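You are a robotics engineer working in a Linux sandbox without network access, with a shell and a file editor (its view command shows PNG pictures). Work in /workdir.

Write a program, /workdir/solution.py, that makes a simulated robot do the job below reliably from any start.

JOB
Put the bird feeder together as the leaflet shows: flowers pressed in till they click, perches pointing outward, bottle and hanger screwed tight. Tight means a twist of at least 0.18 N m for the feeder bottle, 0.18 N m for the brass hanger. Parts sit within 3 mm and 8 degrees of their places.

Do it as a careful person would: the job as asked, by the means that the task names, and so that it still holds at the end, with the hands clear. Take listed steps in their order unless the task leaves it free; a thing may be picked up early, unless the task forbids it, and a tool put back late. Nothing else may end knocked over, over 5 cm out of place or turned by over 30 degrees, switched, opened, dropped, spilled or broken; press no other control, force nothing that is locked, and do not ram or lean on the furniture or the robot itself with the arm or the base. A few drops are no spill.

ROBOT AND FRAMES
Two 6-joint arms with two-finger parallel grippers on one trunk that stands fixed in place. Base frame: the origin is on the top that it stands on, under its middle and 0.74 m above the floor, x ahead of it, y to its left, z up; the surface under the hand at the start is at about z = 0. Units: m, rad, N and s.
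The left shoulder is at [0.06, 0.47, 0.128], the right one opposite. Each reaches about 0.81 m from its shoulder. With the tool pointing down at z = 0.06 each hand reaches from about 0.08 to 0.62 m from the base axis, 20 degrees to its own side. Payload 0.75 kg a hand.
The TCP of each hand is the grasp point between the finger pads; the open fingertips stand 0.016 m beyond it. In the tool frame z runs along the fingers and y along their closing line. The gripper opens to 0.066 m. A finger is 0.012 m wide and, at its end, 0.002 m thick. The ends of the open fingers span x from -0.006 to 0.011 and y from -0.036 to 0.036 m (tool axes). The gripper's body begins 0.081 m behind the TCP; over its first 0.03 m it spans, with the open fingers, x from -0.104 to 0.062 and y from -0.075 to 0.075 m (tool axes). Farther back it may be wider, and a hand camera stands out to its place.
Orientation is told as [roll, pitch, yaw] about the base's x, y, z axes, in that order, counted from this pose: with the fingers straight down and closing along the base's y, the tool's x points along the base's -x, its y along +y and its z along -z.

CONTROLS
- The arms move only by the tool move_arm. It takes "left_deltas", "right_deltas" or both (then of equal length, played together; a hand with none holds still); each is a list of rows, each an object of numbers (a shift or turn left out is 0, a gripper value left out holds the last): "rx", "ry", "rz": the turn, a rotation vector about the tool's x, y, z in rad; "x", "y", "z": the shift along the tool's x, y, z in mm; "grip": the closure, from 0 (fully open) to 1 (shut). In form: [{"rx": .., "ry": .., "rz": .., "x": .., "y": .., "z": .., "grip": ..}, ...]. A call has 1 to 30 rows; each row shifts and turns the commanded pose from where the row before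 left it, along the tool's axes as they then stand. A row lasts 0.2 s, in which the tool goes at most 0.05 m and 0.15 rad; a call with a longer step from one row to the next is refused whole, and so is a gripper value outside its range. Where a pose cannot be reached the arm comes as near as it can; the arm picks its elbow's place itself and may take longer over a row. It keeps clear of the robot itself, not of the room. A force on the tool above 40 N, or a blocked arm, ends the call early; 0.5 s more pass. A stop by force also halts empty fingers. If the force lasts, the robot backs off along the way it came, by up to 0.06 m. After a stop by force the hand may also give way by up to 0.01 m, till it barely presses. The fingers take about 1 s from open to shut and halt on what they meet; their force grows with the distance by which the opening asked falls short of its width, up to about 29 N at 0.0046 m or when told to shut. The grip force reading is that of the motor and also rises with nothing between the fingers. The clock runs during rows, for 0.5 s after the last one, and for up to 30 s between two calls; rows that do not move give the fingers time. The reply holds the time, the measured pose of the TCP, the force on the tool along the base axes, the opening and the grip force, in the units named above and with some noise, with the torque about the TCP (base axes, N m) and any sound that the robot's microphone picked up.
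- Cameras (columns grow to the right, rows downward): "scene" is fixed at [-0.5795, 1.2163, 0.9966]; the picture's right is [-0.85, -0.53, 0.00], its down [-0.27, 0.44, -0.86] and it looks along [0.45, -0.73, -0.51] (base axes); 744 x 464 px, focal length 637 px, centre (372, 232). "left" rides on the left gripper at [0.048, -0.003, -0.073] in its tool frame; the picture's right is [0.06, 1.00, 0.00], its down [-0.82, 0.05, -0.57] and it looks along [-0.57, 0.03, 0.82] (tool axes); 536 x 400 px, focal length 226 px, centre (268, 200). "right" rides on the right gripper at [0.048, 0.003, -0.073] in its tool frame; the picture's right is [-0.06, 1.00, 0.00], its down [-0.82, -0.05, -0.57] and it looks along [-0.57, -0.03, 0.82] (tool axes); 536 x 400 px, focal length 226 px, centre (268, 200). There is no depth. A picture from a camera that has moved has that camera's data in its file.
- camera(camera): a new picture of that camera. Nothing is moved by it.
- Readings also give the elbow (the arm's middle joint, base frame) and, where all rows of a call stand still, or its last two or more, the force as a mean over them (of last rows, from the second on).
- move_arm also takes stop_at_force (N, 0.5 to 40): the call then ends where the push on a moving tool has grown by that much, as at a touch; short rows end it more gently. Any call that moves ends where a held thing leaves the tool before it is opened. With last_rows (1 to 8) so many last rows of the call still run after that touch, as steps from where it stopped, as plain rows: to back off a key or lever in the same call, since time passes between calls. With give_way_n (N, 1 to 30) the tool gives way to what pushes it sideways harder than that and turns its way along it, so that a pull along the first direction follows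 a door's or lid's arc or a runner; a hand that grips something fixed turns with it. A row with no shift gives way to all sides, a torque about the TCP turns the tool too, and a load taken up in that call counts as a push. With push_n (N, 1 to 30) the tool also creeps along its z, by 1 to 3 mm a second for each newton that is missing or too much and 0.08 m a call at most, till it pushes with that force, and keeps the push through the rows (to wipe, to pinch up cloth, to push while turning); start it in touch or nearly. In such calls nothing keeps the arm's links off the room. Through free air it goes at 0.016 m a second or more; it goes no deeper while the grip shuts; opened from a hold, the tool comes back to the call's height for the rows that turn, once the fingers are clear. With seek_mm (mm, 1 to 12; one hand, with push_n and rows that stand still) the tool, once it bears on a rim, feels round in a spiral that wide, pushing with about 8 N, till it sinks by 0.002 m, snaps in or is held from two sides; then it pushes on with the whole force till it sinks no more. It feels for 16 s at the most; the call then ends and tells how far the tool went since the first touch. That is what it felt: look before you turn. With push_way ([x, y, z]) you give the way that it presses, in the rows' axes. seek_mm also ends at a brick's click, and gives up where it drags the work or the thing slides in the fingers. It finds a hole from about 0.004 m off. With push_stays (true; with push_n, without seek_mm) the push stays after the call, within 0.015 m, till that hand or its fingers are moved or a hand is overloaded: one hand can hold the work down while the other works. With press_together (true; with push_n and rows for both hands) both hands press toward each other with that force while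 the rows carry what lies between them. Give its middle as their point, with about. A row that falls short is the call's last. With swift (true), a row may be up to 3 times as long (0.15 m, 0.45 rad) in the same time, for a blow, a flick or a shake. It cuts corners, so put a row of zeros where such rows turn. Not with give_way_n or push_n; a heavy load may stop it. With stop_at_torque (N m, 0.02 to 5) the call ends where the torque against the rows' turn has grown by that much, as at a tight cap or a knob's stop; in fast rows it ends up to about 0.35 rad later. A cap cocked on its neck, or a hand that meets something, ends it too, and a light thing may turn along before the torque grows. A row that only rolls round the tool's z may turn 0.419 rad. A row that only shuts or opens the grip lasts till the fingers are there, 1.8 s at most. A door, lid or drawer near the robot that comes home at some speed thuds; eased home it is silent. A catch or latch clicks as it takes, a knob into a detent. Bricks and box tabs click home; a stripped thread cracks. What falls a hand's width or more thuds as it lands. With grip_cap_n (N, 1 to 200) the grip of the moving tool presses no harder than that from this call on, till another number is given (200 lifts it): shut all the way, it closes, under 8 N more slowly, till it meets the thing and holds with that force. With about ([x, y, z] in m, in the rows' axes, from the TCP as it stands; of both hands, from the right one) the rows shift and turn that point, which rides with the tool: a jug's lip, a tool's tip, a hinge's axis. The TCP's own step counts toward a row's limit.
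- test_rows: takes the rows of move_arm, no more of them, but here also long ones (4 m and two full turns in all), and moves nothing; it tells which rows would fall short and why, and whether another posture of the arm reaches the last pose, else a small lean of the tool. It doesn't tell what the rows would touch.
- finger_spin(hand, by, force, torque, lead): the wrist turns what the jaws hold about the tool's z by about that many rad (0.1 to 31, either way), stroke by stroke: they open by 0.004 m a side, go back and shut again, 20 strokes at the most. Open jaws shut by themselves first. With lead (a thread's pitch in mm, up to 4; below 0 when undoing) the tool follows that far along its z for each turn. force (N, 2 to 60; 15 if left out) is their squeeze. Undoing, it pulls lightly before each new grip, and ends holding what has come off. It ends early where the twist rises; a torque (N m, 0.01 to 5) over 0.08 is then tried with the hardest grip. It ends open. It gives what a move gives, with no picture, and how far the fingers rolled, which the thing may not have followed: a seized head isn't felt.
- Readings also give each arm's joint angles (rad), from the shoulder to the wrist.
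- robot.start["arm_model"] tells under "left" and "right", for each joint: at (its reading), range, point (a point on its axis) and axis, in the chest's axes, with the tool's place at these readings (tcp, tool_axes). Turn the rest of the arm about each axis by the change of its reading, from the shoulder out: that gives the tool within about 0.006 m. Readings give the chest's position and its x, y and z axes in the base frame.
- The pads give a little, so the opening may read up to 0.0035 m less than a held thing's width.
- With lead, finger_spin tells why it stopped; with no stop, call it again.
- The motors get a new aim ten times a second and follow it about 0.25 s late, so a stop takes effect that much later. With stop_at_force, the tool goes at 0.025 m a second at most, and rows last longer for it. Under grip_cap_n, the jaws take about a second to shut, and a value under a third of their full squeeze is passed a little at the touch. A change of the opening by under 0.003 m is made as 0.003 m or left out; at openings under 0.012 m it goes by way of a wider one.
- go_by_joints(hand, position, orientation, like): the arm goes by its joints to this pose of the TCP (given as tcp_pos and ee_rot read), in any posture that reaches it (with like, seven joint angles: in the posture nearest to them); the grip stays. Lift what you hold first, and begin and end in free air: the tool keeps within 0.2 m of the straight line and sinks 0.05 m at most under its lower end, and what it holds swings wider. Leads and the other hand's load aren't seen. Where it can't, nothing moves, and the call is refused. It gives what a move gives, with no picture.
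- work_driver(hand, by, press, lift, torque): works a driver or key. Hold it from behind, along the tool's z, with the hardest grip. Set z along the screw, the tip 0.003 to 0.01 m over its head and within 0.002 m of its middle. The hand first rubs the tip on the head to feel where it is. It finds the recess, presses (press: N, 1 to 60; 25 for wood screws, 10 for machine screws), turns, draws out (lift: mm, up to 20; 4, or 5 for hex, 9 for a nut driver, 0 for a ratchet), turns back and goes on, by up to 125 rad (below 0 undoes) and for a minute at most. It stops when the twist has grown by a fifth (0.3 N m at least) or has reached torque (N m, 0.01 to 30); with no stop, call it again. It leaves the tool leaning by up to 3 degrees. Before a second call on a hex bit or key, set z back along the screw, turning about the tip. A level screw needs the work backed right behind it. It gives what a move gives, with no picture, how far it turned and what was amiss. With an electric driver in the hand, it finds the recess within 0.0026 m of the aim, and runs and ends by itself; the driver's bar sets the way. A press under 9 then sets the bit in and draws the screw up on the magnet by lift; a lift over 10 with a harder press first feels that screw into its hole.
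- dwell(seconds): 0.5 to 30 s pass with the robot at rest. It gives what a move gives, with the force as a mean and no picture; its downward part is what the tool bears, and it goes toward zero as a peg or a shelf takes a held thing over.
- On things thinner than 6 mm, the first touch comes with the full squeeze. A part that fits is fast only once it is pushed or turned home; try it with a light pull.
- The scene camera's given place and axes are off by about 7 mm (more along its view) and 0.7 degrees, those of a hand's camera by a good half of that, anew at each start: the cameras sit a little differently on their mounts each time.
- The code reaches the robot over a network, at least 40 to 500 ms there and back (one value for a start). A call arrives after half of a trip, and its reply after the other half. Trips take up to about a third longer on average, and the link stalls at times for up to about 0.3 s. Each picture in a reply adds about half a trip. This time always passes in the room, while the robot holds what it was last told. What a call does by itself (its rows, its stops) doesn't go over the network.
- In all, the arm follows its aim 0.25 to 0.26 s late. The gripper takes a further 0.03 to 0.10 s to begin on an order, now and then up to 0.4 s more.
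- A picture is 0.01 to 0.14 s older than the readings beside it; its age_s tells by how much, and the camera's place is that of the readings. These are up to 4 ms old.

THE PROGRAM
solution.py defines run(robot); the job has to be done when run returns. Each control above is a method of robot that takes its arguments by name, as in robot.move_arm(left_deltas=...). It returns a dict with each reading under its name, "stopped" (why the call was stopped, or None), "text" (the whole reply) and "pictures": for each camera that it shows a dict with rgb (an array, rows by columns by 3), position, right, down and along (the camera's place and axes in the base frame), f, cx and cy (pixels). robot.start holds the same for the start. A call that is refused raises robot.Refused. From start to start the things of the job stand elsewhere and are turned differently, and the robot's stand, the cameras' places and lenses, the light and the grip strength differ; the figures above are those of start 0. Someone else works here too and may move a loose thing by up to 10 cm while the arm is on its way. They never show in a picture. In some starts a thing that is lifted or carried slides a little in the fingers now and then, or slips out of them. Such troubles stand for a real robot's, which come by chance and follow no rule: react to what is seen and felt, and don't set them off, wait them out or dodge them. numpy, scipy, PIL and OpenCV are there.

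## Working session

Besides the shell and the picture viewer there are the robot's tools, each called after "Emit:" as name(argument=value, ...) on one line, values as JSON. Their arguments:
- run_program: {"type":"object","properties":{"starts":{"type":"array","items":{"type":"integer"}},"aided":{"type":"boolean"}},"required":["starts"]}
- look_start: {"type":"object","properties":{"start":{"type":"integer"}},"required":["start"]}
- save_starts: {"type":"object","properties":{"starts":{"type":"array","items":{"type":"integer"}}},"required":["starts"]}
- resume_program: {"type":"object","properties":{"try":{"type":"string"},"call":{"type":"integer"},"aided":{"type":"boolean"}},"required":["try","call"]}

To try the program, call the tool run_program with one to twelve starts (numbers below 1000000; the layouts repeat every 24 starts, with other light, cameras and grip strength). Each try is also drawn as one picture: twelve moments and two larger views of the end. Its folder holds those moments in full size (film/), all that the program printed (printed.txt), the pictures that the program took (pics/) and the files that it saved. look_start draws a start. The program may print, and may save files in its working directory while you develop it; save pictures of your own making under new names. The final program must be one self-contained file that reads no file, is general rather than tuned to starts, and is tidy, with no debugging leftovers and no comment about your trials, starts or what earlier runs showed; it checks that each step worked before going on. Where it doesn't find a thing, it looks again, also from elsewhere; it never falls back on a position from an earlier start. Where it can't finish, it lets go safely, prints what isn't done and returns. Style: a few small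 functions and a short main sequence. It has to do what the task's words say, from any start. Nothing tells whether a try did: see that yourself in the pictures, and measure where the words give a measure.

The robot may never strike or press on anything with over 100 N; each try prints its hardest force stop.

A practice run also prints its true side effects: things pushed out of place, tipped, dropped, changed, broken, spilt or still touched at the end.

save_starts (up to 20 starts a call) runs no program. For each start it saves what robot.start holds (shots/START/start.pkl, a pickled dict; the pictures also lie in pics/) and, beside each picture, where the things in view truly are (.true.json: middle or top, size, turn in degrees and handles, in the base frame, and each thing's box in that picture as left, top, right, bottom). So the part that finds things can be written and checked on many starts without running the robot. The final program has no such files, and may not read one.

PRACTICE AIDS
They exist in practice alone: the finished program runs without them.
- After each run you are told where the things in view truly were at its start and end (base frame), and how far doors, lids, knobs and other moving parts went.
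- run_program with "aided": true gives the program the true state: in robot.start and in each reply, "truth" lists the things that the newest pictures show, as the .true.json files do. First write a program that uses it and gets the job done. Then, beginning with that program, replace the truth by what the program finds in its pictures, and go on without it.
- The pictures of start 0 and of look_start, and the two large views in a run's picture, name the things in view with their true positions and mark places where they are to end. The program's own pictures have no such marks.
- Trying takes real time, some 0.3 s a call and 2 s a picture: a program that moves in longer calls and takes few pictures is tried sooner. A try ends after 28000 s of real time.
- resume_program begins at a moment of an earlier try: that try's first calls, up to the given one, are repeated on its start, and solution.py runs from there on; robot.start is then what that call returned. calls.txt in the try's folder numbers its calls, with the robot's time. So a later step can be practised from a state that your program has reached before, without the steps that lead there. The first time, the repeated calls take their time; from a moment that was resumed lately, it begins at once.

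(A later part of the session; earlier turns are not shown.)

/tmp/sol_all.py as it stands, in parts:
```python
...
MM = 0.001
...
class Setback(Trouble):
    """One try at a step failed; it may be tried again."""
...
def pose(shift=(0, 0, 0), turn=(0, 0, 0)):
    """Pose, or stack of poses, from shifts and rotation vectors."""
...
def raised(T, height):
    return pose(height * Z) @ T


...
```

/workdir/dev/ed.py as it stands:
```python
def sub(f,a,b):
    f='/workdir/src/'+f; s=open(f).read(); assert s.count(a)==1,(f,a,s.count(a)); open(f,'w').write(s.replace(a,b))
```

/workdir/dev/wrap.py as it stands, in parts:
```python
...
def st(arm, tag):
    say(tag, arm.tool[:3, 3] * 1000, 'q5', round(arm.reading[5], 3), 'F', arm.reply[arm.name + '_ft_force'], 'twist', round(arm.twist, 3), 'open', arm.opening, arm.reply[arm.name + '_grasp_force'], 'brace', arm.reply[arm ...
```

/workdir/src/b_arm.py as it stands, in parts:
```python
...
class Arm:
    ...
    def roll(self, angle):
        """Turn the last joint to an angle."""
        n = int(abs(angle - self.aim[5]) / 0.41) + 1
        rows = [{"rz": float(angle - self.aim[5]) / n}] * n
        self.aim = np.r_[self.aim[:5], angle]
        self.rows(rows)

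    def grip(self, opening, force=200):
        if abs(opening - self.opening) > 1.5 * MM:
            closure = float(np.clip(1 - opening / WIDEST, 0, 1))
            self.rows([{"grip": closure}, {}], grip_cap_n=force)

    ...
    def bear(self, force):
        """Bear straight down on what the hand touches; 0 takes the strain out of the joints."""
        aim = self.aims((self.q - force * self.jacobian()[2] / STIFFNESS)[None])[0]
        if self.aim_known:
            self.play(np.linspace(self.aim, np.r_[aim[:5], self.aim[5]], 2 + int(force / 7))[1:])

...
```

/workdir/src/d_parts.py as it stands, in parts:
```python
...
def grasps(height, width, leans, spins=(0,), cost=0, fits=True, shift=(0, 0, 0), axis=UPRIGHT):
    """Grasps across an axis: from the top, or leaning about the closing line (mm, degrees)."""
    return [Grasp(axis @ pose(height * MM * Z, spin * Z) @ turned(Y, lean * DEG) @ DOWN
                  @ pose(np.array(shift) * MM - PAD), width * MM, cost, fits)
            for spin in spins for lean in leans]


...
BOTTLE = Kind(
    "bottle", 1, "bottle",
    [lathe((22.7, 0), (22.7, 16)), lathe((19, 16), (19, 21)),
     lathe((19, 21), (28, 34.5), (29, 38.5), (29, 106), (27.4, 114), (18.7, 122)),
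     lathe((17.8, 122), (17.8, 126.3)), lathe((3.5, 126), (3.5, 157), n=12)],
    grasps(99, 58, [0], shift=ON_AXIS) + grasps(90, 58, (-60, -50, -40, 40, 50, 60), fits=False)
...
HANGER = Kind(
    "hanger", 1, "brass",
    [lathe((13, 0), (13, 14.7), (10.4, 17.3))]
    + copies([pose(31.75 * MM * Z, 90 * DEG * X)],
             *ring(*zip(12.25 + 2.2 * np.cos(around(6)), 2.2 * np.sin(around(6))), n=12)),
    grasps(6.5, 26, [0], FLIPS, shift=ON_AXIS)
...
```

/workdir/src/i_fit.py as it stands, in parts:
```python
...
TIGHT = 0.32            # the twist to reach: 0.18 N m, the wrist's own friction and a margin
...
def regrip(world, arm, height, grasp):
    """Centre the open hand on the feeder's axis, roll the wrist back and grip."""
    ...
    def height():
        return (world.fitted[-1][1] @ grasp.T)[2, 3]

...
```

```bash
cd /workdir; cat src/h_handle.py src/i_fit.py src/j_job.py
```

```text
# ---------------------------------------------------------------- picking and placing

SLID = (0.7 * MM, 1.5 * MM, 3 * MM, 0.5 * DEG, 0.5 * DEG, 3 * DEG)
SWUNG = (3 * MM, 1.5 * MM, 3 * MM, 2 * DEG, 10 * DEG, 3 * DEG)


class Held:
    """A part in a hand, with its pose in the tool's axes and the opening at which it is held."""

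    def __init__(self, part, T, width):
        self.part, self.T, self.width = part, T, width
        self.origin, self.seen = part.T, True


def pick(world, arm, part, grasp):
    """Grip a part on the table, after a last look at it."""
    arm.grip(grasp.opening)
    travel(world, arm, part.T @ grasp.T @ BACKED_OFF)
    planned, picture = part.place, arm.picture()
    fit = Fit(picture, part.kind, part.T, ON_TABLE, 18)
    if not merit(fit, part.kind) or norm(apply(fit.T, part.kind.centre) - planned) > 0.012:
        world.renew(picture, part)
        raise Setback(f"the {part.kind.name} is not where it was")
    part.T = fit.T
    goal = part.T @ grasp.T
    if arm.glide(goal @ pose(-0.016 * Z), 0.008):
        arm.settle(goal @ pose(-0.016 * Z), 1.5 * MM, 2 * MM, 3)
    if arm.aim_known and arm.glide(goal, 0.005):
        arm.settle(goal, 2 * MM, 1.2 * MM, 2)
    in_hand = inv(arm.tool) @ part.T
    in_hand[1, 3] -= (in_hand @ grasp.T)[1, 3]
    if arm.aim_known and arm.miss(goal) < 0.007:
        arm.grip(0, part.kind.squeeze)
    say('pick', part.kind.name, arm.name, 'miss', (inv(goal) @ arm.tool)[:3, 3] * 1000, 'q', round(fit.quality, 2), 'open', arm.opening, arm.reply[arm.name + '_grasp_force'])
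    if not -0.004 < arm.opening - grasp.width < 0.003:
        release(arm, grasp.opening)
        raise Setback(f"the {part.kind.name} was not gripped as meant")
    arm.held = Held(part, in_hand, arm.opening)
    arm.glide(raised(arm.tool, 0.015), 0.005)


def release(arm, opening=None):
    """Open the fingers and draw them back."""
    arm.held = None
    arm.grip(opening or min(arm.opening + 2 * GAP, WIDEST))
    arm.glide(arm.tool @ BACKED_OFF)


def see_held(arm):
    """A picture, from which the held part's pose in the fingers is renewed."""
    held, picture = arm.held, arm.picture()
    kind = held.part.kind
    slid, swung = (Fit(picture, kind, picture.tool @ held.T, spread, 18, picture.tool @ pose(PAD))
                   for spread in (SLID, SWUNG))
    fit = swung if swung.support > 1.13 * slid.support else slid
    change = inv(pose(PAD)) @ inv(picture.tool) @ fit.T @ inv(held.T) @ pose(PAD)
    say('held', kind.name, change[:3, 3] * 1000, rotvec(change) / DEG, 'q', round(fit.quality, 2), round(slid.support), round(swung.support), 'open', arm.opening)
    held.seen = fit.quality > 0.27
    if held.seen:
        held.T = inv(picture.tool) @ fit.T
    held.part.T = picture.tool @ held.T
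    return picture


def put_down(world, arm, T):
    """Stand the held part on the table at a pose."""
    part = arm.held.part
    travel(world, arm, raised(T, 0.02) @ inv(arm.held.T))
    see_held(arm)
    arm.glide(raised(T, 0.008) @ inv(arm.held.T), 0.006)
    arm.glide(raised(T, -0.002) @ inv(arm.held.T), 0.003)
    say('put', (inv(T) @ arm.tool @ arm.held.T)[:3, 3] * 1000, arm.reply[arm.name + '_ft_force'])
    part.T = T
    release(arm)


def drag(world, part):
    """Draw a part that cannot be gripped toward open ground, under the closed fingertips."""
    ways = turned(Z, around(16))[:, :3, 0]
    room = world.relief(0, part).room(part.place + np.multiply.outer((0.02, 0.04, 0.06), ways))
    spot = np.r_[part.place[:2], world.relief(2).under(part.place)]
    touch = Part(SPOT, None)
    costs = (effort(world, touch, pose([spot])) + effort(world, touch, pose(spot + 0.06 * ways))
             - 60 * np.minimum(room, 0.05).sum(0)[:, None, None, None])
    if costs.min() < np.inf:
        i, s, j, k = np.unravel_index(costs.argmin(), costs.shape)
        arm = world.arms[j]
        arm.grip(0)
        travel(world, arm, pose(spot + 0.012 * Z) @ SPOT.spins[s] @ SPOT.grasps[k].T)
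        arm.sink(spot[2] + 0.01)
        path = arm.inverse(pose(np.linspace(0, 0.06, 9)[1:, None] * ways[i] - 0.003 * Z) @ arm.tool)[0]
        arm.play(arm.aims(path))
        arm.glide(raised(arm.tool, 0.03))
        say('dragged', part.kind.name, spot * 1000, ways[i], arm.name)


def take(world, part, goals, fitting):
    """Pick a part up for its next move toward some goals; gives what plan() does, less the grasp."""
    try:
        arm, grasp, T, goal = plan(world, part, goals, fitting)
    except Blocked:
        if part is not world.dish:
            drag(world, part)
        raise
    say('plan', part.kind.name, part.place * 1000, round(tilt(part.T) / DEG), arm.name, 'tilts', round(180 - tilt(part.T @ grasp.T) / DEG), round(180 - tilt(T @ grasp.T) / DEG), goal, T[:3, 3] * 1000)
    pick(world, arm, part, grasp)
    return arm, T, goal


def watch_dish(world, picture):
    """Renew the dish's pose from a picture that must show it."""
    fit = world.see_dish(picture)
    if not fit:
        raise Setback("the dish is not where it was")
    say('dish', (inv(world.dish.T) @ fit.T)[:3, 3] * 1000, rotvec(inv(world.dish.T) @ fit.T) / DEG, round(fit.quality, 2), round(fit.support))
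    world.dish.T = fit.T


def line_up(world, arm, seat, height, aside=0.0):
    """Hold the part at a height over its seat, after a look from a little higher and aside."""
    def goal():
        return world.dish.T @ raised(seat, height) @ inv(arm.held.T)

    for _ in range(3):
        toward_camera = goal()[:3, 0] * (1, 1, 0)
        travel(world, arm, pose(0.006 * Z - aside * toward_camera / norm(toward_camera)) @ goal())
        watch_dish(world, see_held(arm))
        if not arm.held.seen:
            break
        if arm.miss(goal()) < 0.015 + aside:
            arm.glide(goal(), 0.004 + aside / 8)
            arm.settle(goal(), 0.7 * MM)
            say('lined', (inv(goal() @ arm.held.T) @ arm.tool @ arm.held.T)[:3, 3] * 1000)
            return
    raise Setback(f"the {arm.held.part.kind.name} could not be lined up")


# ---------------------------------------------------------------- putting parts on the dish

NEAR_BY = pose(MM * np.array([(0, 0, 0), (0, 0, 0), (1.2, 0, 0), (-0.6, 1, 0), (-0.6, -1, 0)]))
PITCH = {BOTTLE: 3 * MM, HANGER: 1.5 * MM}
STARTED = 7 * MM        # how far a threaded part is from its seat after its first turn
STROKE = 2.8            # the wrist rolls between plus and minus this angle
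TIGHT = 0.32            # the twist to reach: 0.18 N m, the wrist's own friction and a margin
SEATED = (1.5 * MM, 1.5 * MM, 4 * MM, 2 * DEG, 2 * DEG, 4 * DEG)


def lower(world, arm, seat):
    """Let the held part sink till it is on its seat or held up; gives its height over the seat."""
    height = arm.sink((arm.tool @ arm.held.T - world.dish.T @ seat)[2, 3])
    say('lower', (inv(world.dish.T @ seat) @ arm.tool @ arm.held.T)[:3, 3] * 1000, arm.reply[arm.name + '_ft_force'])
    return height


def height_over(world, arm, seat):
    """How far a picture shows the held part to be above its seat."""
    watch_dish(world, see_held(arm))
    off = inv(world.dish.T @ seat) @ arm.held.part.T
    say('over', off[:3, 3] * 1000, rotvec(off) / DEG)
    if not arm.held.seen:
        raise Setback(f"the {arm.held.part.kind.name} has turned in the fingers")
    return off[2, 3]


def press_in(world, arm, seat):
    """Press the held flower into its port till it clicks."""
    for near in NEAR_BY:
        line_up(world, arm, seat @ near, 0.014)
        arm.heard = ""
        if lower(world, arm, seat) < 0.008:
            for force in (16, 24, 30):
                if "snap" not in arm.heard:
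                    arm.bear(force)
                    say('bear', force, (inv(world.dish.T @ seat) @ arm.tool @ arm.held.T)[:3, 3] * 1000, arm.reply[arm.name + '_ft_force'])
            arm.bear(0)
            if "snap" in arm.heard or height_over(world, arm, seat) < 0.002:
                return
        arm.glide(raised(arm.tool, 0.012))
    raise Setback("the flower does not click in")


def set_in(world, arm, seat, rim, enough, aside=0.0):
    """Set the held part into or over its mate, whose rim it meets at a height above its seat."""
    for near in NEAR_BY:
        line_up(world, arm, seat @ near, rim + 0.005, aside)
        if lower(world, arm, seat) < rim - 0.005:
            arm.bear(0)
            if height_over(world, arm, seat) < enough:
                return
        arm.glide(raised(world.dish.T @ seat, rim + 0.008) @ inv(arm.held.T), 0.006)
    raise Setback(f"the {arm.held.part.kind.name} does not go down to its seat")


def start_thread(world, arm, seat, aside=0.0):
    """Set the held part on its thread and give it a first turn about its own axis."""
    kind = arm.held.part.kind
    seat = raised(seat, -STARTED)
    seat = seat @ turned(Z, arm.inverse(world.dish.T @ seat @ inv(arm.held.T))[0][5] + STROKE)
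    for near in NEAR_BY:
        line_up(world, arm, seat @ near, 0.015, aside)
        if tilt(arm.tool) < 172 * DEG:
            break
        lower(world, arm, seat)
        arm.bear(8)
        part, start, before = arm.tool @ arm.held.T, arm.aim, arm.tool[2, 3]
        st(arm, 'borne')
        turns = turned(Z, -np.linspace(0, STROKE - arm.aim[5], 41)[1:])
        aims = start + arm.inverse(part @ turns @ inv(arm.held.T))[0] - arm.q
        arm.play(aims)
        st(arm, 'first turn')
        sunk, twist = before - arm.tool[2, 3], arm.twist
        if twist < 0.2 and (height_over(world, arm, seat) < 0.008 or sunk > 0.6 * PITCH[kind]):
            arm.bear(0)
            return
        arm.play([*aims[::-1], start])
        arm.glide(raised(arm.tool, 0.012), 0.003)
    raise Setback(f"the thread of the {kind.name} does not take")


def over_axis(world, arm, height):
    """The upright tool pose at a height on the feeder's axis, with the wrist rolled as it is."""
    q = arm.inverse(world.dish.T @ pose(height * Z) @ DOWN)[0]
    return arm.forward(np.r_[q[:5], np.clip(arm.q[5], -STROKE, STROKE)])


def regrip(world, arm, height, grasp):
    """Centre the open hand on the feeder's axis, roll the wrist back and grip."""
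    watch_dish(world, arm.picture())
    goal = over_axis(world, arm, height)
    if arm.miss(goal) > 0.012:
        arm.settle(raised(goal, (arm.tool - goal)[2, 3]), tries=3)
    arm.glide(goal, 0.008)
    arm.settle(goal, tries=3)
    say('regrip miss', (inv(goal) @ arm.tool)[:3, 3] * 1000)
    arm.roll(-STROKE)
    arm.grip(0)
    st(arm, 'regripped')
    if not arm.aim_known or abs(arm.opening - grasp.width) > 0.005:
        raise Setback("the part to be screwed on was not gripped as meant")


def stroke(arm):
    """Turn the gripped part forward while bearing down on it; False once it resists."""
    arm.bear(10)
    for angle in np.linspace(arm.aim[5], STROKE - 0.3, 6)[1:]:
        arm.roll(angle)
        st(arm, 'stroke')
        if arm.twist > 0.17:
            return False
    return True


def tighten(arm):
    """Turn on by small steps, pressing the dish to the table; True once the twist is reached."""
    arm.bear(24)
    for step in range(6):
        arm.roll(min(arm.aim[5] + max(TIGHT + 0.08 - arm.twist, 0.05) * (0.07 + 0.03 * step), 2.9))
        st(arm, 'tighten')
        if arm.twist > TIGHT:
            return True
    return False


def screw_tight(world, kind, seat):
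    """Screw the last part down to its seat, stroke by stroke, and tighten it."""
    def height():
        return (world.fitted[-1][1] @ grasp.T)[2, 3]

    grasp = kind.grasps[0]
    arm = min(world.arms, key=lambda arm: norm(world.dish.place - arm.base[:3, 3])
              + 0.05 * arm.miss(over_axis(world, arm, height())))
    arm.grip(grasp.opening)
    travel(world, arm, over_axis(world, arm, height() + 0.04))
    try:
        for _ in range(12):
            regrip(world, arm, height(), grasp)
            free = stroke(arm)
            left = (world.fitted[-1][1] - seat)[2, 3] - 0.85 * PITCH[kind]
            world.fitted[-1] = kind, raised(seat, max(left, 0) * free)
            tight = not free and tighten(arm)
            arm.bear(0)
            if tight:
                return
            arm.grip(grasp.opening)
    finally:
        release(arm, grasp.opening)
    raise Trouble(f"the {kind.name} does not get tight")


def in_place(world, picture, kind, seat):
    """Whether a picture shows a fitted part on its seat; None if it does not tell."""
    dish = world.see_dish(picture)
    if not dish:
        return None
    world.dish.T, T = dish.T, dish.T @ seat
    picture = picture.without([part.body for part in world.feeder()
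                               if kind is PERCH and part.kind in (BOTTLE, MOAT)])
    fit = Fit(picture, kind, T, SEATED, 8, T)
    colour = colour_within(picture, kind, T)
    say('in place', kind.name, (inv(T) @ fit.T)[:3, 3] * 1000, rotvec(inv(T) @ fit.T) / DEG, round(fit.quality, 2), round(fit.support), 'colour', len(colour) and colour.mean().round(2), 'dish', round(dish.quality, 2))
    if fit.quality > 0.35 and fit.support > 15:
        return bool(norm((fit.T - T)[:3, 3]) < 4 * MM)
    return False if len(colour) > 50 and colour.mean() < 0.25 else None


def review(world, picture, fitted):
    """Count some fitted parts as loose again if pictures from several sides speak against them."""
    for entry in fitted:
        kind, seat = entry
        verdicts = [in_place(world, picture, kind, seat)]
        for nth in range(3):
            if not any(verdicts):
                view = look_at(world, apply(world.dish.T @ seat, kind.centre), 0.2, nth)
                verdicts.append(in_place(world, view, kind, seat))
        if not any(verdicts) and verdicts.count(False) >= 2:
            world.fitted = [other for other in world.fitted if other is not entry]
            world.loose.append(Part(kind, world.dish.T @ seat))
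            raise Setback(f"a {kind.name} did not stay in its place")


def check_perches(world):
    """The perches only rest in their sockets, so they are looked at again after other work."""
    review(world, find_dish(world), [entry for entry in world.fitted if entry[0] is PERCH])


# ---------------------------------------------------------------- the job

SEATS = {       # in the leaflet's order; threaded parts as they sit after their first turn
    FLOWER: raised(PORTS, 26.2 * MM),
    PERCH: raised(SOCKETS, 11.6 * MM),
    SEAL: pose([25 * MM * Z]),
    BOTTLE: pose([(32.5 * MM + STARTED) * Z]),
    MOAT: pose([158.8 * MM * Z]),
    HANGER: pose((180 * MM + STARTED) * Z, np.outer(around(12), Z)),
}
FASTEN = {
    FLOWER: press_in,
    PERCH: functools.partial(set_in, rim=0.013, enough=0.003),
    SEAL: functools.partial(set_in, rim=0.019, enough=0.01),
    BOTTLE: start_thread,
    MOAT: functools.partial(set_in, rim=0.031, enough=0.008, aside=0.042),
    HANGER: functools.partial(start_thread, aside=0.03),
}


def move(world, part, goals):
    """Move a part on the table toward one of some poses."""
    arm, T, _ = take(world, part, goals, False)
    put_down(world, arm, T)


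def put_aside(world, part):
    if part := inspect(world, part):
        move(world, part, put_downs(world, part, [part.T]))


def position_dish(world):
    """Bring the dish to where both arms can work on it, clearing that place first."""
    for _ in range(10):
        world.site, in_the_way = choose_site(world)
        say('site', world.site * 1000, [p.kind.name for p in in_the_way])
        if in_the_way:
            put_aside(world, in_the_way[0])
            continue
        world.update([find_dish(world)])
        if norm((world.dish.place - world.site)[:2]) < 0.01:
            return
        move(world, world.dish, pose(world.site) @ turned(Z, around(12)))
    raise Setback("the dish could not be brought within reach")


def fetch(world, kind):
    """Take a part of a kind in a grip that serves to fit it; gives the arm and the seat."""
    taken = [T[:3, 3] for fitted, T in world.fitted if fitted is kind]
    seats = np.array([T for T in SEATS[kind] if all(norm(T[:3, 3] - place) > 0.01 for place in taken)])
    for _ in range(6):
        part = find(world, kind)
        arm, T, goal = take(world, part, world.dish.T @ seats, True)
        if goal is not None:
            return arm, inv(world.dish.T) @ T
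        put_down(world, arm, T)
    raise Setback(f"the {kind.name} could not be got into the right grip")


def mount(world, kind):
    """Add one part of a kind to the feeder."""
    place = world.dish.place
    astray = norm((place - world.site)[:2]) > 0.025 or reaches(world, place).min() > 0.502
    if astray and world.lacks(BOTTLE):
        position_dish(world)
    arm, seat = fetch(world, kind)
    FASTEN[kind](world, arm, seat)
    part = arm.held.part
    if kind is HANGER:
        seat = seat @ turned(Z, np.arctan2(*(inv(world.dish.T @ seat) @ part.T)[1::-1, 0]))
    release(arm)
    world.loose.remove(part)
    world.fitted.append((kind, seat))
    review(world, arm.picture(), world.fitted[-1:])


def free_hands(world):
    """Put what is held back where it was taken from."""
    for arm in world.arms:
        if arm.held:
            put_down(world, arm, arm.held.origin)


def recover(world):
    """Free the hands, and find the dish and any part that has got lost."""
    free_hands(world)
    picture = find_dish(world)
    world.loose = [part for part in world.loose if part.support]
    world.update([picture])
    if len(world.loose) < sum(map(world.lacks, LOOSE)):
        world.update(sweep(world))


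def persist(world, step, *args):
    """Do a step, with some more tries after setbacks."""
    for world.setbacks in range(8):
        try:
            if world.setbacks and step is not survey:
                recover(world)
            return step(world, *args)
        except Setback as setback:
            print("Setback:", setback)
            say('SETBACK', setback)
    raise Trouble("there were too many setbacks")


def assemble(world):
    """Add the parts in the leaflet's order, going back for any that has come off."""
    for _ in range(20):
        kind = next(filter(world.lacks, SEATS), None)
        if not kind:
            return
        checkpoint(kind.name + str(kind.count - world.lacks(kind)), world)
        persist(world, mount, kind)
        if kind in PITCH:
            world.slack = kind
            persist(world, screw_tight, kind, raised(world.fitted[-1][1], -STARTED))
            world.slack = None
        if kind in (PERCH, BOTTLE, HANGER) and not world.lacks(kind):
            persist(world, check_perches)
    raise Trouble("parts keep coming off")


def withdraw(world):
    """Let go safely and take both hands clear."""
    for _ in range(3):
        try:
            free_hands(world)
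            for arm in sorted(world.arms, key=lambda arm: arm.miss(arm.home), reverse=True):
                go(world, arm, arm.home)
            return
        except (Trouble, world.robot.Refused) as trouble:
            print("While withdrawing:", trouble)


def run(robot):
    world = World(robot)
    try:
        for arm in world.arms:
            arm.jump(arm.inverse(arm.home)[0])
        persist(world, survey)
        persist(world, position_dish)
        assemble(world)
        print("The feeder is put together.")
    except (Trouble, robot.Refused) as trouble:
        undone = [f"{world.lacks(kind)} x {kind.name} not fitted" for kind in SEATS if world.lacks(kind)]
        undone += [f"{world.slack.name} not tight"] if world.slack else []
        print(f"Stopped, as {trouble}: {', '.join(undone) or 'the last check is not done'}.")
        say('TROUBLE', trouble)
    withdraw(world)
```

```bash
cd /workdir; cat mk.sh dev/wrap.py dev/pr.py dev/resume.txt dev/ed.py; ls runs | tail -30
```

```text
#!/bin/bash
# mk.sh [probe...]: solution.py = sources + development wrapper
cd /workdir; cat src/*.py dev/wrap.py "$@" > solution.py; python -m py_compile solution.py


# ================= development wrapper =================
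import pickle as _pk, time as _time, traceback as _tb
np.set_printoptions(precision=2, suppress=True, linewidth=250)
_OUT = open('out.txt', 'w'); _LOG = []
def say(*a): print('#%d' % (len(_LOG) + _BASE[0]), *a, file=_OUT, flush=True)
class _Rec:
    def __init__(s, r): s._r = r; s.start = r.start; s.Refused = r.Refused; s.t = r.start['t']
    def __getattr__(s, n):
        f = getattr(s._r, n)
        def g(**k):
            try: d = f(**k)
            except s.Refused as e:
                _LOG.append((n, k, 'refused: %s' % e)); say('REFUSED', n, e); raise
            _LOG.append((n, k, d)); s.t = d.get('t', s.t)
            for l in d.get('text', '').split('\n'):
                if n != 'camera' and not l.startswith(('t:', 'left_', 'right_', 'chest', 'left joints', 'right joints', 'stops so far', 'stopped')): say('   TEXT', n, l)
            if d.get('stopped'): say('STOP', n, d['stopped'])
            return d
        return g
def _dump(robot):
    def pack(d):
        if not isinstance(d, dict) or not d.get('pictures'): return d
        return {**d, 'pictures': {k: {**p, 'rgb': cv2.imencode('.png', np.ascontiguousarray(p['rgb']))[1]} for k, p in d['pictures'].items()}}
    _pk.dump((pack(robot.start), [(n, k, pack(d)) for n, k, d in _LOG]), open('rec.pkl', 'wb')); _pk.dump((_BASE[0], _FITS), open('fits.pkl', 'wb'))
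class _Pick(_pk.Pickler):
    def persistent_id(s, o):
        if isinstance(o, _Rec): return ('robot',)
        if isinstance(o, Kind): return ('g', o.name.upper())
        if isinstance(o, type) and globals().get(o.__name__) is o: return ('g', o.__name__)
def checkpoint(name, *state):
    _Pick(open('ck_%s.pkl' % name, 'wb')).dump((len(_LOG) + _BASE[0], state)); say('CHECKPOINT', name, len(_LOG) + _BASE[0])
_BASE = [0]
def restore(robot, path):
    u = _pk.Unpickler(open('/workdir/runs/' + path, 'rb')); u.persistent_load = lambda p: robot if p[0] == 'robot' else globals()[p[1]]
    _BASE[0], state = u.load(); return state
_FITS = []
_pi, _fi = Picture.__init__, Fit.__init__
def _pinit(s, *a): _pi(s, *a); s.number = len(_LOG) + _BASE[0]
def _finit(s, picture, kind, *a, **k):
    _fi(s, picture, kind, *a, **k)
    if s.quality > .3: _FITS.append((picture.number, kind.name, np.float32(picture.view @ s.T), s.quality, s.support))
Picture.__init__, Fit.__init__ = _pinit, _finit
_run = globals().get('run')
def run(robot):
    r = _Rec(robot); t0 = _time.process_time()
    try: globals().get('probe', _run)(r)
    except Exception: say(_tb.format_exc()); print(_tb.format_exc()[-600:])
    finally:
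        _dump(robot); print('calls', len(_LOG), 'pics', sum(c[0] == 'camera' for c in _LOG), 't', r.t, 'cpu', round(_time.process_time() - t0), 'MB', __import__('resource').getrusage(0).ru_maxrss // 1000)
def side_view(w, arm, point, dist=0.10, lean=58):
    from scipy.spatial import cKDTree
    o = w.arms[arm is w.arms[0]]; e, wr, t = (o.base @ T for T in chain(o.q))
    tree = cKDTree(np.vstack([apply(t, hand_points(66)), np.linspace(e[:3,3], wr[:3,3], 20)])); d = point - arm.base[:3, 3]; c = []; rel = w.relief(10)
    for off in np.arange(-1.2, 1.21, .15):
        for dd in (dist, dist + .03, dist + .06):
            T = pose(point, (np.arctan2(d[1], d[0]) + off) * Z) @ turned(Y, -lean * DEG) @ DOWN @ pose(-dd * Z); far = T @ pose(-.1 * Z)
            gap = min(tree.query(apply(U, hand_points(66)))[0].min() for U in (T, far))
            if min(arm.inverse(T)[1], arm.inverse(far)[1]) > .05 and gap > .03 and rel.arm_clearance(arm, arm.inverse(T)[0], hand_points(66)) > .01: c.append((dd - min(gap, .06) * .5, T, far))
    _, T, far = min(c, key=lambda x: x[0]); arm.grip(WIDEST); go(w, arm, far); arm.glide(T); return arm.picture()
def st(arm, tag):
    say(tag, arm.tool[:3, 3] * 1000, 'q5', round(arm.reading[5], 3), 'F', arm.reply[arm.name + '_ft_force'], 'twist', round(arm.twist, 3), 'open', arm.opening, arm.reply[arm.name + '_grasp_force'], 'brace', arm.reply[arm.other.name + '_ft_force'])
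RESUME = open('/workdir/dev/resume.txt').read().strip()
def probe(robot):
    if robot.start['t'] < 1: return _run(robot)
    world, = restore(robot, RESUME)
    for arm in world.arms: arm.robot = robot
    try:
        assemble(world)
        print("The feeder is put together.")
    except (Trouble, robot.Refused) as trouble:
        say('TROUBLE', trouble)
    withdraw(world)
018_start2/ck_bottle0.pkl
def sub(f,a,b):
    f='/workdir/src/'+f; s=open(f).read(); assert s.count(a)==1,(f,a,s.count(a)); open(f,'w').write(s.replace(a,b))
008_start12
008_start13
008_start15
008_start20
008_start22
008_start3
008_start4
008_start5
008_start8
008_start9
009_start1
010_start1
010_start10
011_start0
012_start0
013_start0
014_start0
015_start0
016_start2
016_start6
017_start6
018_start1
018_start2
018_start4
019_start2
020_start28
020_start31
020_start34
021_start0
022_start2
```

```bash
cd /workdir; sed -n 95,128p src/d_parts.py; cat runs/022_start2/out.txt | cut -c1-230; nproc; ls runs/022_start2
```

```text
    rests=[turned(Y, 26 * DEG), UPRIGHT, resting(X), resting((0.33, 0.94, 0)),
           resting((0.33, -0.94, 0)), turned(Y, 166 * DEG)],
    stands=[turned(Y, 26 * DEG), resting(X)], repeats=1)
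SEAL = Kind(
    "seal", 1, "white", ring((24, 0), (24, 8.5), (17.5, 8.5), (16.5, 7.5), (16.5, 0)),
    grasps(5.5, 48, (-15, 0, 15)) + grasps(7, 48, (-30, 30), cost=1), squeeze=6)
BOTTLE = Kind(
    "bottle", 1, "bottle",
    [lathe((22.7, 0), (22.7, 16)), lathe((19, 16), (19, 21)),
     lathe((19, 21), (28, 34.5), (29, 38.5), (29, 106), (27.4, 114), (18.7, 122)),
     lathe((17.8, 122), (17.8, 126.3)), lathe((3.5, 126), (3.5, 157), n=12)],
    grasps(99, 58, [0], shift=ON_AXIS) + grasps(90, 58, (-60, -50, -40, 40, 50, 60), fits=False)
    + grasps(72, 58, (-115, -90, 90, 115), fits=False),
    [("red", lathe((17.8, 122), (17.8, 126.3)))], [ON_SIDE, UPRIGHT], [UPRIGHT, ON_SIDE], firm=True)
MOAT = Kind(
    "moat", 1, "green", [lathe((27, 0), (27, 18.1), n=40), lathe((8.5, 10), (8.5, 21.2))],
    grasps(11, 54, range(-30, 31, 15)),
    [("dark", lathe((4.4, 21.2))), ("dark", lathe((23.8, 18.1), n=40))],
    squeeze=15, firm=True)
HANGER = Kind(
    "hanger", 1, "brass",
    [lathe((13, 0), (13, 14.7), (10.4, 17.3))]
    + copies([pose(31.75 * MM * Z, 90 * DEG * X)],
             *ring(*zip(12.25 + 2.2 * np.cos(around(6)), 2.2 * np.sin(around(6))), n=12)),
    grasps(6.5, 26, [0], FLIPS, shift=ON_AXIS)
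    + grasps(9, 26, (-75, -65, -55, 55, 65, 75), CROSSWISE, fits=False)
    + grasps(8, 26, (-135, -108, -90, 90, 108, 135), CROSSWISE, fits=False),
    rests=[turned(X, 108 * DEG), UPRIGHT], stands=turned(X, np.radians([0, 15, 28, 108, -108])),
    repeats=2, brightness=(0, 1.1))
SPOT = Kind(        # a place to touch with the fingertips
    "spot", 1, "red", [box((-1, 1), (-1, 1), (0, 1))], grasps(4.4, 0, range(-40, 41, 20)))
LOOSE = [BOTTLE, MOAT, SEAL, FLOWER, HANGER, PERCH]


#323 CHECKPOINT bottle0 323
#327 plan bottle [488.45 127.51  29.18] 90 left tilts 30 60 None [400. -80.   0.]
#332 pick bottle left miss [-0.44 -0.22 -0.47] q 0.59 open 0.0567 32.6
#335 held bottle [-0.08 -0.2  -0.05] [-0.07  0.51  0.04] q 0.69 273 274 open 0.0567
#337 put [ 0.08 -0.25  0.27] [-2.0, 2.8, 1.8]
#344 plan bottle [400.99 -80.42  76.82] 0 right tilts 0 0 0 [227.01 -15.1   39.18]
#349 pick bottle right miss [0.35 0.73 0.5 ] q 0.67 open 0.0562 33.1
#354 held bottle [ 0.26 -0.08  2.43] [ 0.21  0.79 -0.49] q 0.6 207 211 open 0.0559
#354 dish [-0.21 -0.06  0.13] [ 0.19 -0.18  0.17] 0.72 183
#355 lined [-0.05 -0.79  1.08]
#360 lower [-1.5  -1.97  9.48] [4.0, 11.8, 17.9]
#361 borne [227.14 -13.13 154.68] q5 -2.809 F [-6.2, -12.2, 8.0] twist -0.018 open 0.0559 32.2 brace [0.8, 0.5, 0.5]
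#363 first turn [226.45 -11.7  151.76] q5 2.799 F [-6.4, -13.4, 3.1] twist 0.057 open 0.0559 32.5 brace [1.3, -0.1, 0.0]
#364 held bottle [ 0.04  0.16 -0.09] [-0.21  0.57  1.17] q 0.59 207 211 open 0.0559
#364 dish [ 1.73 -2.7  -0.12] [-0.06  0.08 -3.4 ] 0.68 186
#364 over [-1.53 -0.66  6.82] [-0.04  0.86 41.09]
#368 in place bottle [ 0.09  0.13 -0.07] [ 0.04 -0.04  0.73] 0.52 130 colour 0.95 dish 0.64
#370 dish [ 0.02 -0.14 -0.3 ] [ 0.02  0.04 -0.01] 0.65 329
#373 regrip miss [-0.72  0.44 -0.46]
#375 regripped [226.55 -12.21 151.13] q5 -2.798 F [-3.7, -11.4, 0.1] twist 0.049 open 0.0564 32.9 brace [1.0, -0.2, -0.2]
#377 stroke [226.54 -11.91 150.72] q5 -1.754 F [-0.3, -1.5, 13.7] twist 0.096 open 0.0564 32.8 brace [0.6, 0.0, 0.9]
#378 stroke [226.55 -12.21 150.23] q5 -0.694 F [-1.3, -3.5, 12.7] twist 0.048 open 0.0564 33.0 brace [1.5, 1.0, 0.2]
#379 stroke [225.64 -12.52 149.7 ] q5 0.367 F [2.9, 6.9, 18.5] twist 0.053 open 0.0564 32.2 brace [0.1, 0.1, 0.7]
#380 stroke [225.24 -11.62 149.09] q5 1.432 F [1.5, 2.2, 14.0] twist 0.089 open 0.0564 32.8 brace [0.5, 1.0, -0.4]
#381 stroke [226.04 -11.81 148.52] q5 2.482 F [-2.6, -3.5, 11.4] twist 0.016 open 0.0564 33.2 brace [-0.2, 1.1, 0.1]
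#384 dish [0.19 0.73 0.37] [-0.06 -0.04 -0.16] 0.62 404
#386 regrip miss [0.87 0.19 1.28]
#388 regripped [225.83 -11.92 146.91] q5 -2.799 F [2.1, 5.3, 1.8] twist 0.025 open 0.0567 33.2 brace [-0.8, 0.3, 0.1]
#390 stroke [226.23 -12.23 146.41] q5 -1.751 F [2.4, 4.3, 18.3] twist 0.055 open 0.0567 32.9 brace [-0.5, 0.7, -0.2]
#391 stroke [226.34 -13.02 146.02] q5 -0.694 F [-4.1, -6.9, 11.0] twist 0.048 open 0.0567 32.9 brace [0.1, -0.6, -0.4]
#392 stroke [224.75 -12.92 145.12] q5 0.366 F [-5.5, -10.8, 9.6] twist 0.046 open 0.0564 32.7 brace [0.0, 0.0, -0.8]
#393 stroke [224.34 -12.13 144.9 ] q5 1.423 F [-1.2, -3.1, 11.7] twist 0.054 open 0.0564 33.1 brace [1.1, -1.2, -0.1]
#394 stroke [224.84 -11.72 144.21] q5 2.485 F [0.5, 3.7, 13.7] twist 0.039 open 0.0564 33.2 brace [0.3, 0.3, 0.3]
#397 dish [ 0.28 -0.02 -0.07] [-0.01  0.02 -0.49] 0.63 411
#398 regrip miss [0.24 1.03 1.05]
#400 regripped [225.63 -11.92 144.32] q5 -2.802 F [0.8, 2.9, 0.4] twist 0.019 open 0.0564 33.0 brace [-0.3, -0.6, 0.0]
#402 stroke [225.83 -12.22 143.82] q5 -1.752 F [2.6, 2.4, 17.6] twist 0.045 open 0.0564 32.1 brace [0.1, 0.2, 0.6]
#403 stroke [225.74 -12.42 143.22] q5 -0.693 F [-1.4, -6.8, 12.1] twist 0.019 open 0.0564 32.8 brace [-0.1, 0.6, 0.9]
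#404 stroke [224.15 -12.22 142.72] q5 0.318 F [-1.3, -8.2, 11.4] twist 0.847 open 0.0564 32.8 brace [1.0, -0.1, -0.3]
#406 tighten [224.14 -12.32 142.52] q5 0.338 F [6.2, 11.3, 34.0] twist 0.726 open 0.0564 32.8 brace [0.6, -0.4, 0.1]
#411 in place perch [-0.  0.  0.] [-0.  0. -0.] 0.0 0 colour 0 dish 0.62
#415 in place perch [ 0.43  0.14 -1.3 ] [-0.17  1.28  2.76] 0.6 61 colour 0.68 dish 0.66
#415 in place perch [ 0.22  0.27 -1.47] [0.26 0.9  0.8 ] 0.67 58 colour 0.76 dish 0.62
#415 in place perch [ 0.23  0.33 -1.55] [-0.2   1.54  0.23] 0.64 68 colour 0.6 dish 0.62
#415 in place perch [ 0.28  0.35 -1.1 ] [-0.01  0.48  0.46] 0.67 68 colour 0.57 dish 0.62
#415 CHECKPOINT moat0 415
#417 plan moat [489.37 371.78  12.39] 0 left tilts 15 15 0 [224.59 -12.9  159.07]
#422 pick moat left miss [-0.63 -0.18  1.04] q 0.92 open 0.0525 16.0
#426 held moat [ 0.18 -0.27 -0.13] [-0.01 -0.07 -0.28] q 0.79 239 238 open 0.0525
#426 dish [ 0.27  0.16 -0.32] [-0.01 -0.19  0.15] 0.54 133
#427 lined [-0.46  0.14  0.94]
#446 lower [-0.25 -0.64  0.86] [0.4, -1.2, 7.0]
#448 held moat [-0.01 -0.    0.03] [ 0.01 -0.11 -0.45] q 0.79 242 242 open 0.0525
#448 dish [ 0.08 -0.4  -0.06] [0.12 0.05 0.24] 0.71 88
#448 over [-0.84 -0.88  0.44] [-0.47  0.12  0.12]
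#451 in place moat [ 0.01  0.   -0.05] [ 0.01 -0.09  0.17] 0.83 235 colour 0.88 dish 0.81
#451 CHECKPOINT hanger0 451
#454 plan hanger [ 204.06 -334.81    8.5 ] 108 right tilts 0 0 None [ 302.87 -365.     16.98]
#462 pick hanger right miss [ 0.38  0.73 -0.93] q 0.73 open 0.025 32.8
#465 held hanger [ 0.23 -0.18  0.93] [ 0.13 -0.1   4.09] q 0.56 67 71 open 0.0244
#467 put [0.84 0.34 1.61] [0.4, -1.0, 1.0]
#472 plan hanger [ 326.34 -363.49    8.26] 108 right tilts 43 50 None [ 325.   -371.02    3.38]
#482 pick hanger right miss [-0.82  1.04 -1.21] q 0.67 open 0.0244 33.5
#486 held hanger [ 1.38 -0.26 -0.72] [ 0.06 -0.42  1.09] q 0.58 91 101 open 0.0244
#488 put [-1.91  0.6  -1.02] [-5.7, 0.4, -1.7]
#493 plan hanger [ 326.76 -372.6    22.42] 0 right tilts 0 0 11 [225.13 -13.76 186.59]
#501 pick hanger right miss [-1.09  1.45 -1.17] q 0.66 open 0.0247 33.7
#505 held hanger [ 0.13 -0.1  -0.62] [-0.21 -0.07 -1.88] q 0.59 68 68 open 0.0247
#505 dish [-0.41  0.04  0.76] [-0.03  0.16  0.18] 0.75 300
#514 lined [-0.29 -0.6   0.9 ]
#521 lower [-0.17  1.    6.35] [6.1, 22.7, 10.0]
#522 borne [222.75 -14.29 202.26] q5 -2.786 F [-5.5, -14.0, 3.1] twist -0.053 open 0.0247 33.4 brace [0.3, 0.7, -0.7]
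#524 first turn [224.24 -14.17 200.29] q5 2.786 F [4.2, 12.3, 19.4] twist 0.085 open 0.0247 32.8 brace [-0.3, 0.6, -0.3]
#525 held hanger [ 0.19 -0.22 -1.54] [-0.61  0.01  1.75] q 0.57 65 59 open 0.0247
#525 dish [ 0.02  0.08 -0.45] [ 0.11 -0.03 -0.39] 0.61 273
#525 over [-0.79  0.77  3.19] [-0.45  1.05 39.35]
#529 in place hanger [ 0.57 -0.78 -2.98] [-0.16  1.07 -0.83] 0.6 63 colour 0.73 dish 0.68
#531 dish [ 0.1   0.14 -0.1 ] [-0.01  0.02  0.26] 0.68 311
#536 regrip miss [ 0.35 -0.01  0.29]
#538 regripped [221.88 -16.29 205.41] q5 -2.802 F [-4.1, -7.6, 0.4] twist -0.054 open 0.0247 32.5 brace [-0.1, -0.1, 0.2]
#540 stroke [221.67 -15.7  205.  ] q5 -1.753 F [6.1, 17.3, 24.7] twist 0.002 open 0.0247 32.9 brace [-0.1, 0.0, 1.0]
#541 stroke [221.87 -15.8  204.9 ] q5 -0.693 F [-2.7, -8.3, 6.8] twist 0.03 open 0.0247 33.0 brace [-1.0, 0.3, 0.1]
#542 stroke [222.67 -15.8  204.51] q5 0.362 F [-2.5, -6.5, 10.8] twist 0.035 open 0.0247 33.2 brace [-0.1, -0.4, -0.3]
#543 stroke [223.17 -16.09 204.11] q5 1.422 F [-3.1, -10.4, 7.0] twist 0.041 open 0.0247 33.4 brace [-1.5, -0.3, -0.4]
#544 stroke [222.47 -16.49 203.91] q5 2.486 F [2.5, 1.5, 16.3] twist 0.038 open 0.0247 32.8 brace [-0.4, 0.7, -0.1]
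#547 dish [-1.23  2.43  0.11] [ 0.04  0.03 -0.34] 0.61 278
#549 regrip miss [-0.31 -0.25  1.03]
#551 regripped [221.39 -18.61 205.7 ] q5 -2.803 F [-2.6, -4.8, 0.0] twist 0.05 open 0.025 32.8 brace [-0.3, 0.1, 0.2]
#553 stroke [221.28 -18.21 205.28] q5 -1.759 F [1.3, 4.3, 16.9] twist 0.036 open 0.025 33.0 brace [0.9, 0.2, 1.3]
#554 stroke [221.38 -18.21 205.28] q5 -0.701 F [4.4, 10.7, 22.3] twist 0.021 open 0.025 33.8 brace [-0.9, 0.8, -0.2]
#555 stroke [221.78 -18.31 204.99] q5 0.362 F [2.0, 4.3, 16.8] twist 0.009 open 0.025 33.0 brace [-0.3, -0.2, 0.4]
#556 stroke [221.89 -18.61 204.8 ] q5 1.423 F [4.6, 10.6, 20.9] twist -0.022 open 0.025 32.7 brace [-0.3, 0.9, -0.8]
#557 stroke [221.59 -18.91 204.29] q5 2.483 F [6.2, 14.9, 24.2] twist -0.005 open 0.025 33.6 brace [-0.3, 0.1, -0.5]
#560 dish [-0.08  0.2   0.05] [0.01 0.   0.05] 0.61 280
#562 regrip miss [-0.17  0.56  0.51]
#564 regripped [222.18 -17.91 202.89] q5 -2.805 F [5.2, 17.3, 9.0] twist -0.04 open 0.0242 33.2 brace [-0.7, 0.9, -0.5]
#566 stroke [222.28 -18.31 202.39] q5 -1.755 F [2.8, 6.6, 20.7] twist 0.045 open 0.0242 33.1 brace [0.0, 0.2, 0.0]
#567 stroke [221.89 -19.02 201.89] q5 -0.702 F [0.0, -1.4, 18.1] twist 0.004 open 0.0242 33.1 brace [0.5, -0.3, 0.7]
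#568 stroke [221.19 -18.92 201.87] q5 0.363 F [-1.5, -5.4, 12.1] twist 0.033 open 0.0242 33.2 brace [0.4, -0.1, -0.8]
#569 stroke [221.08 -18.42 201.66] q5 1.427 F [0.1, -0.7, 14.4] twist 0.073 open 0.0242 33.6 brace [-0.8, -0.2, 0.3]
#570 stroke [221.28 -17.82 201.17] q5 2.482 F [-4.0, -11.9, 7.5] twist 0.04 open 0.0242 32.7 brace [0.7, -0.4, 0.1]
#573 dish [-0.26 -0.12 -0.18] [ 0.02 -0.02 -0.02] 0.62 292
#576 regrip miss [0.32 0.31 1.38]
#578 regripped [222.19 -18.32 200.4 ] q5 -2.802 F [-0.5, -2.7, 0.0] twist 0.001 open 0.0234 33.1 brace [-1.4, 0.2, 0.5]
#580 stroke [222.19 -18.92 199.59] q5 -1.759 F [1.4, 5.2, 20.2] twist 0.027 open 0.0234 32.7 brace [-0.2, 0.0, 0.0]
#581 stroke [221.99 -19.42 199.19] q5 -0.698 F [1.1, 2.3, 19.5] twist 0.048 open 0.0234 33.1 brace [0.5, -0.9, 0.6]
#582 stroke [221.39 -19.12 198.88] q5 0.363 F [4.0, 6.2, 21.0] twist 0.063 open 0.0234 33.2 brace [0.5, -0.1, -1.1]
#583 stroke [220.59 -18.72 197.88] q5 1.394 F [2.6, 5.9, 17.5] twist 0.505 open 0.0239 32.4 brace [0.6, 0.4, -0.3]
#585 tighten [220.   -18.52 194.48] q5 1.422 F [2.2, 3.4, 26.2] twist 0.298 open 0.0239 33.3 brace [0.7, -0.1, -0.1]
#586 tighten [219.3  -18.52 193.17] q5 1.434 F [-0.2, -2.6, 21.5] twist 0.328 open 0.0239 32.9 brace [-0.8, 0.4, 0.0]
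#592 in place perch [-0.02  0.54 -0.02] [-0.16  0.18  1.5 ] 0.34 24 colour 0.31 dish 0.56
#597 in place perch [ 0.52  0.13 -1.44] [-0.48  1.36  1.75] 0.58 58 colour 0.67 dish 0.66
#597 in place perch [ 0.06  0.11 -0.94] [0.13 0.5  0.27] 0.54 31 colour 0.8 dish 0.57
#597 in place perch [ 0.17 -0.02 -0.9 ] [0.26 0.29 0.24] 0.55 30 colour 0.69 dish 0.56
#597 in place perch [0.03 0.12 0.1 ] [-0.04  0.    0.42] 0.74 16 colour 0.75 dish 0.56
2
calls.txt
ck_bottle0.pkl
ck_hanger0.pkl
ck_moat0.pkl
film
film.png
fits.pkl
out.txt
pics
printed.txt
rec.pkl
solution.py
```

```bash
cd /workdir; grep -h " pick " runs/0*/out.txt | awk '{print $NF}' | sort -n | uniq -c | tail -60 | tr '\n' ';'; echo; for r in runs/0*; do echo -n "$r "; grep -h " pick flower" $r/out.txt 2>/dev/null | awk '{printf "%s ", $NF}'; echo; done | awk 'NF>1'
```

```text
      1 4.6;      1 6.9;      1 7.2;      1 7.5;      1 8.1;      1 12.0;      1 12.5;      1 13.7;      1 16.0;      1 16.3;      1 23.4;      2 23.7;      1 23.9;      1 24.0;      1 25.5;      1 25.9;      2 26.0;      1 26.1;      1 26.2;      2 28.7;      3 28.8;      3 28.9;      1 29.0;      3 29.1;      2 29.2;      4 29.3;      1 29.4;      2 32.5;      9 32.6;      5 32.7;     10 32.8;     13 32.9;     12 33.0;     10 33.1;      8 33.2;      6 33.3;      5 33.4;      3 33.5;      1 33.6;      2 33.7;
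runs/011_start0 29.1 28.9 28.8 
runs/014_start0 28.7 29.2 28.9 28.8 28.9 29.4 
runs/018_start1 32.6 33.4 32.9 33.0 33.2 25.5 26.0 26.2 26.1 
runs/018_start2 33.0 33.2 33.4 32.7 
runs/018_start4 32.8 33.1 32.6 33.0 32.8 32.6 32.7 33.0 32.8 
runs/020_start28 33.1 33.0 33.3 33.3 32.9 
runs/020_start31 32.5 33.4 32.8 33.0 33.2 33.1 
runs/020_start34 32.8 32.9 33.0 32.9 32.7 33.2 
```

```bash
cd /workdir; cp -r src src_v2; cat > /tmp/e.py <<'EOF'
import sys; sys.path.insert(0,'/workdir/dev')
from ed import sub
sub('i_fit.py','''PITCH = {BOTTLE: 3 * MM, HANGER: 1.5 * MM}
STARTED = 7 * MM        # how far a threaded part is from its seat after its first turn
''','''PITCH = {BOTTLE: 3 * MM, HANGER: 1.25 * MM}
STARTED = {BOTTLE: 7 * MM, HANGER: 4 * MM}      # how far from its seat it is after its first turn
CLUTCH = {BOTTLE: 20, HANGER: 200}              # a squeeze that slips before the thread strips
''')
sub('i_fit.py','seat = raised(seat, -STARTED)','seat = raised(seat, -STARTED[kind])')
sub('i_fit.py','def regrip(world, arm, height, grasp):','def regrip(world, arm, kind, height):')
sub('i_fit.py','''    arm.grip(0)
    st(arm, 'regripped')
    if not arm.aim_known or abs(arm.opening - grasp.width) > 0.005:
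        raise Setback("the part to be screwed on was not gripped as meant")''','''    arm.grip(0, CLUTCH[kind])
    st(arm, 'regripped')
    if not arm.aim_known or abs(arm.opening - kind.grasps[0].width) > 0.005:
        raise Setback(f"the {kind.name} was not gripped as meant")''')
sub('i_fit.py','regrip(world, arm, height(), grasp)','regrip(world, arm, kind, height())')
sub('i_fit.py','''    """Turn on by small steps, pressing the dish to the table; True once the twist is reached."""
    arm.bear(24)
    for step in range(6):
        arm.roll(min(arm.aim[5] + max(TIGHT + 0.08 - arm.twist, 0.05) * (0.07 + 0.03 * step), 2.9))
        st(arm, 'tighten')
        if arm.twist > TIGHT:
            return True
    return False
''','''    """Turn on by small steps, pressing the dish to the table; True once the twist is reached."""
    for step in range(6):
        if arm.twist > TIGHT:
            break
        if step == 2:
            arm.bear(14)
        arm.roll(min(arm.aim[5] + (TIGHT + 0.08 - arm.twist) * (0.07 + 0.03 * step), 2.9))
        st(arm, 'tighten')
    return arm.twist > TIGHT
''')
sub('j_job.py','26.2 * MM','26.5 * MM')
sub('j_job.py','11.6 * MM','10.7 * MM')
sub('j_job.py','pose([(32.5 * MM + STARTED) * Z])','pose([(32.5 * MM + STARTED[BOTTLE]) * Z])')
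sub('j_job.py','(180 * MM + STARTED) * Z','(180 * MM + STARTED[HANGER]) * Z')
sub('j_job.py','rim=0.013, enough=0.003','rim=0.014, enough=0.004')
sub('j_job.py','-STARTED))','-STARTED[kind]))')
EOF
python /tmp/e.py; grep -n STARTED src/*.py; ./mk.sh dev/pr.py
```

```text
src/i_fit.py:5:STARTED = {BOTTLE: 7 * MM, HANGER: 4 * MM}      # how far from its seat it is after its first turn
src/i_fit.py:61:    seat = raised(seat, -STARTED[kind])
src/j_job.py:7:    BOTTLE: pose([(32.5 * MM + STARTED[BOTTLE]) * Z]),
src/j_job.py:9:    HANGER: pose((180 * MM + STARTED[HANGER]) * Z, np.outer(around(12), Z)),
src/j_job.py:117:            persist(world, screw_tight, kind, raised(world.fitted[-1][1], -STARTED[kind]))
```

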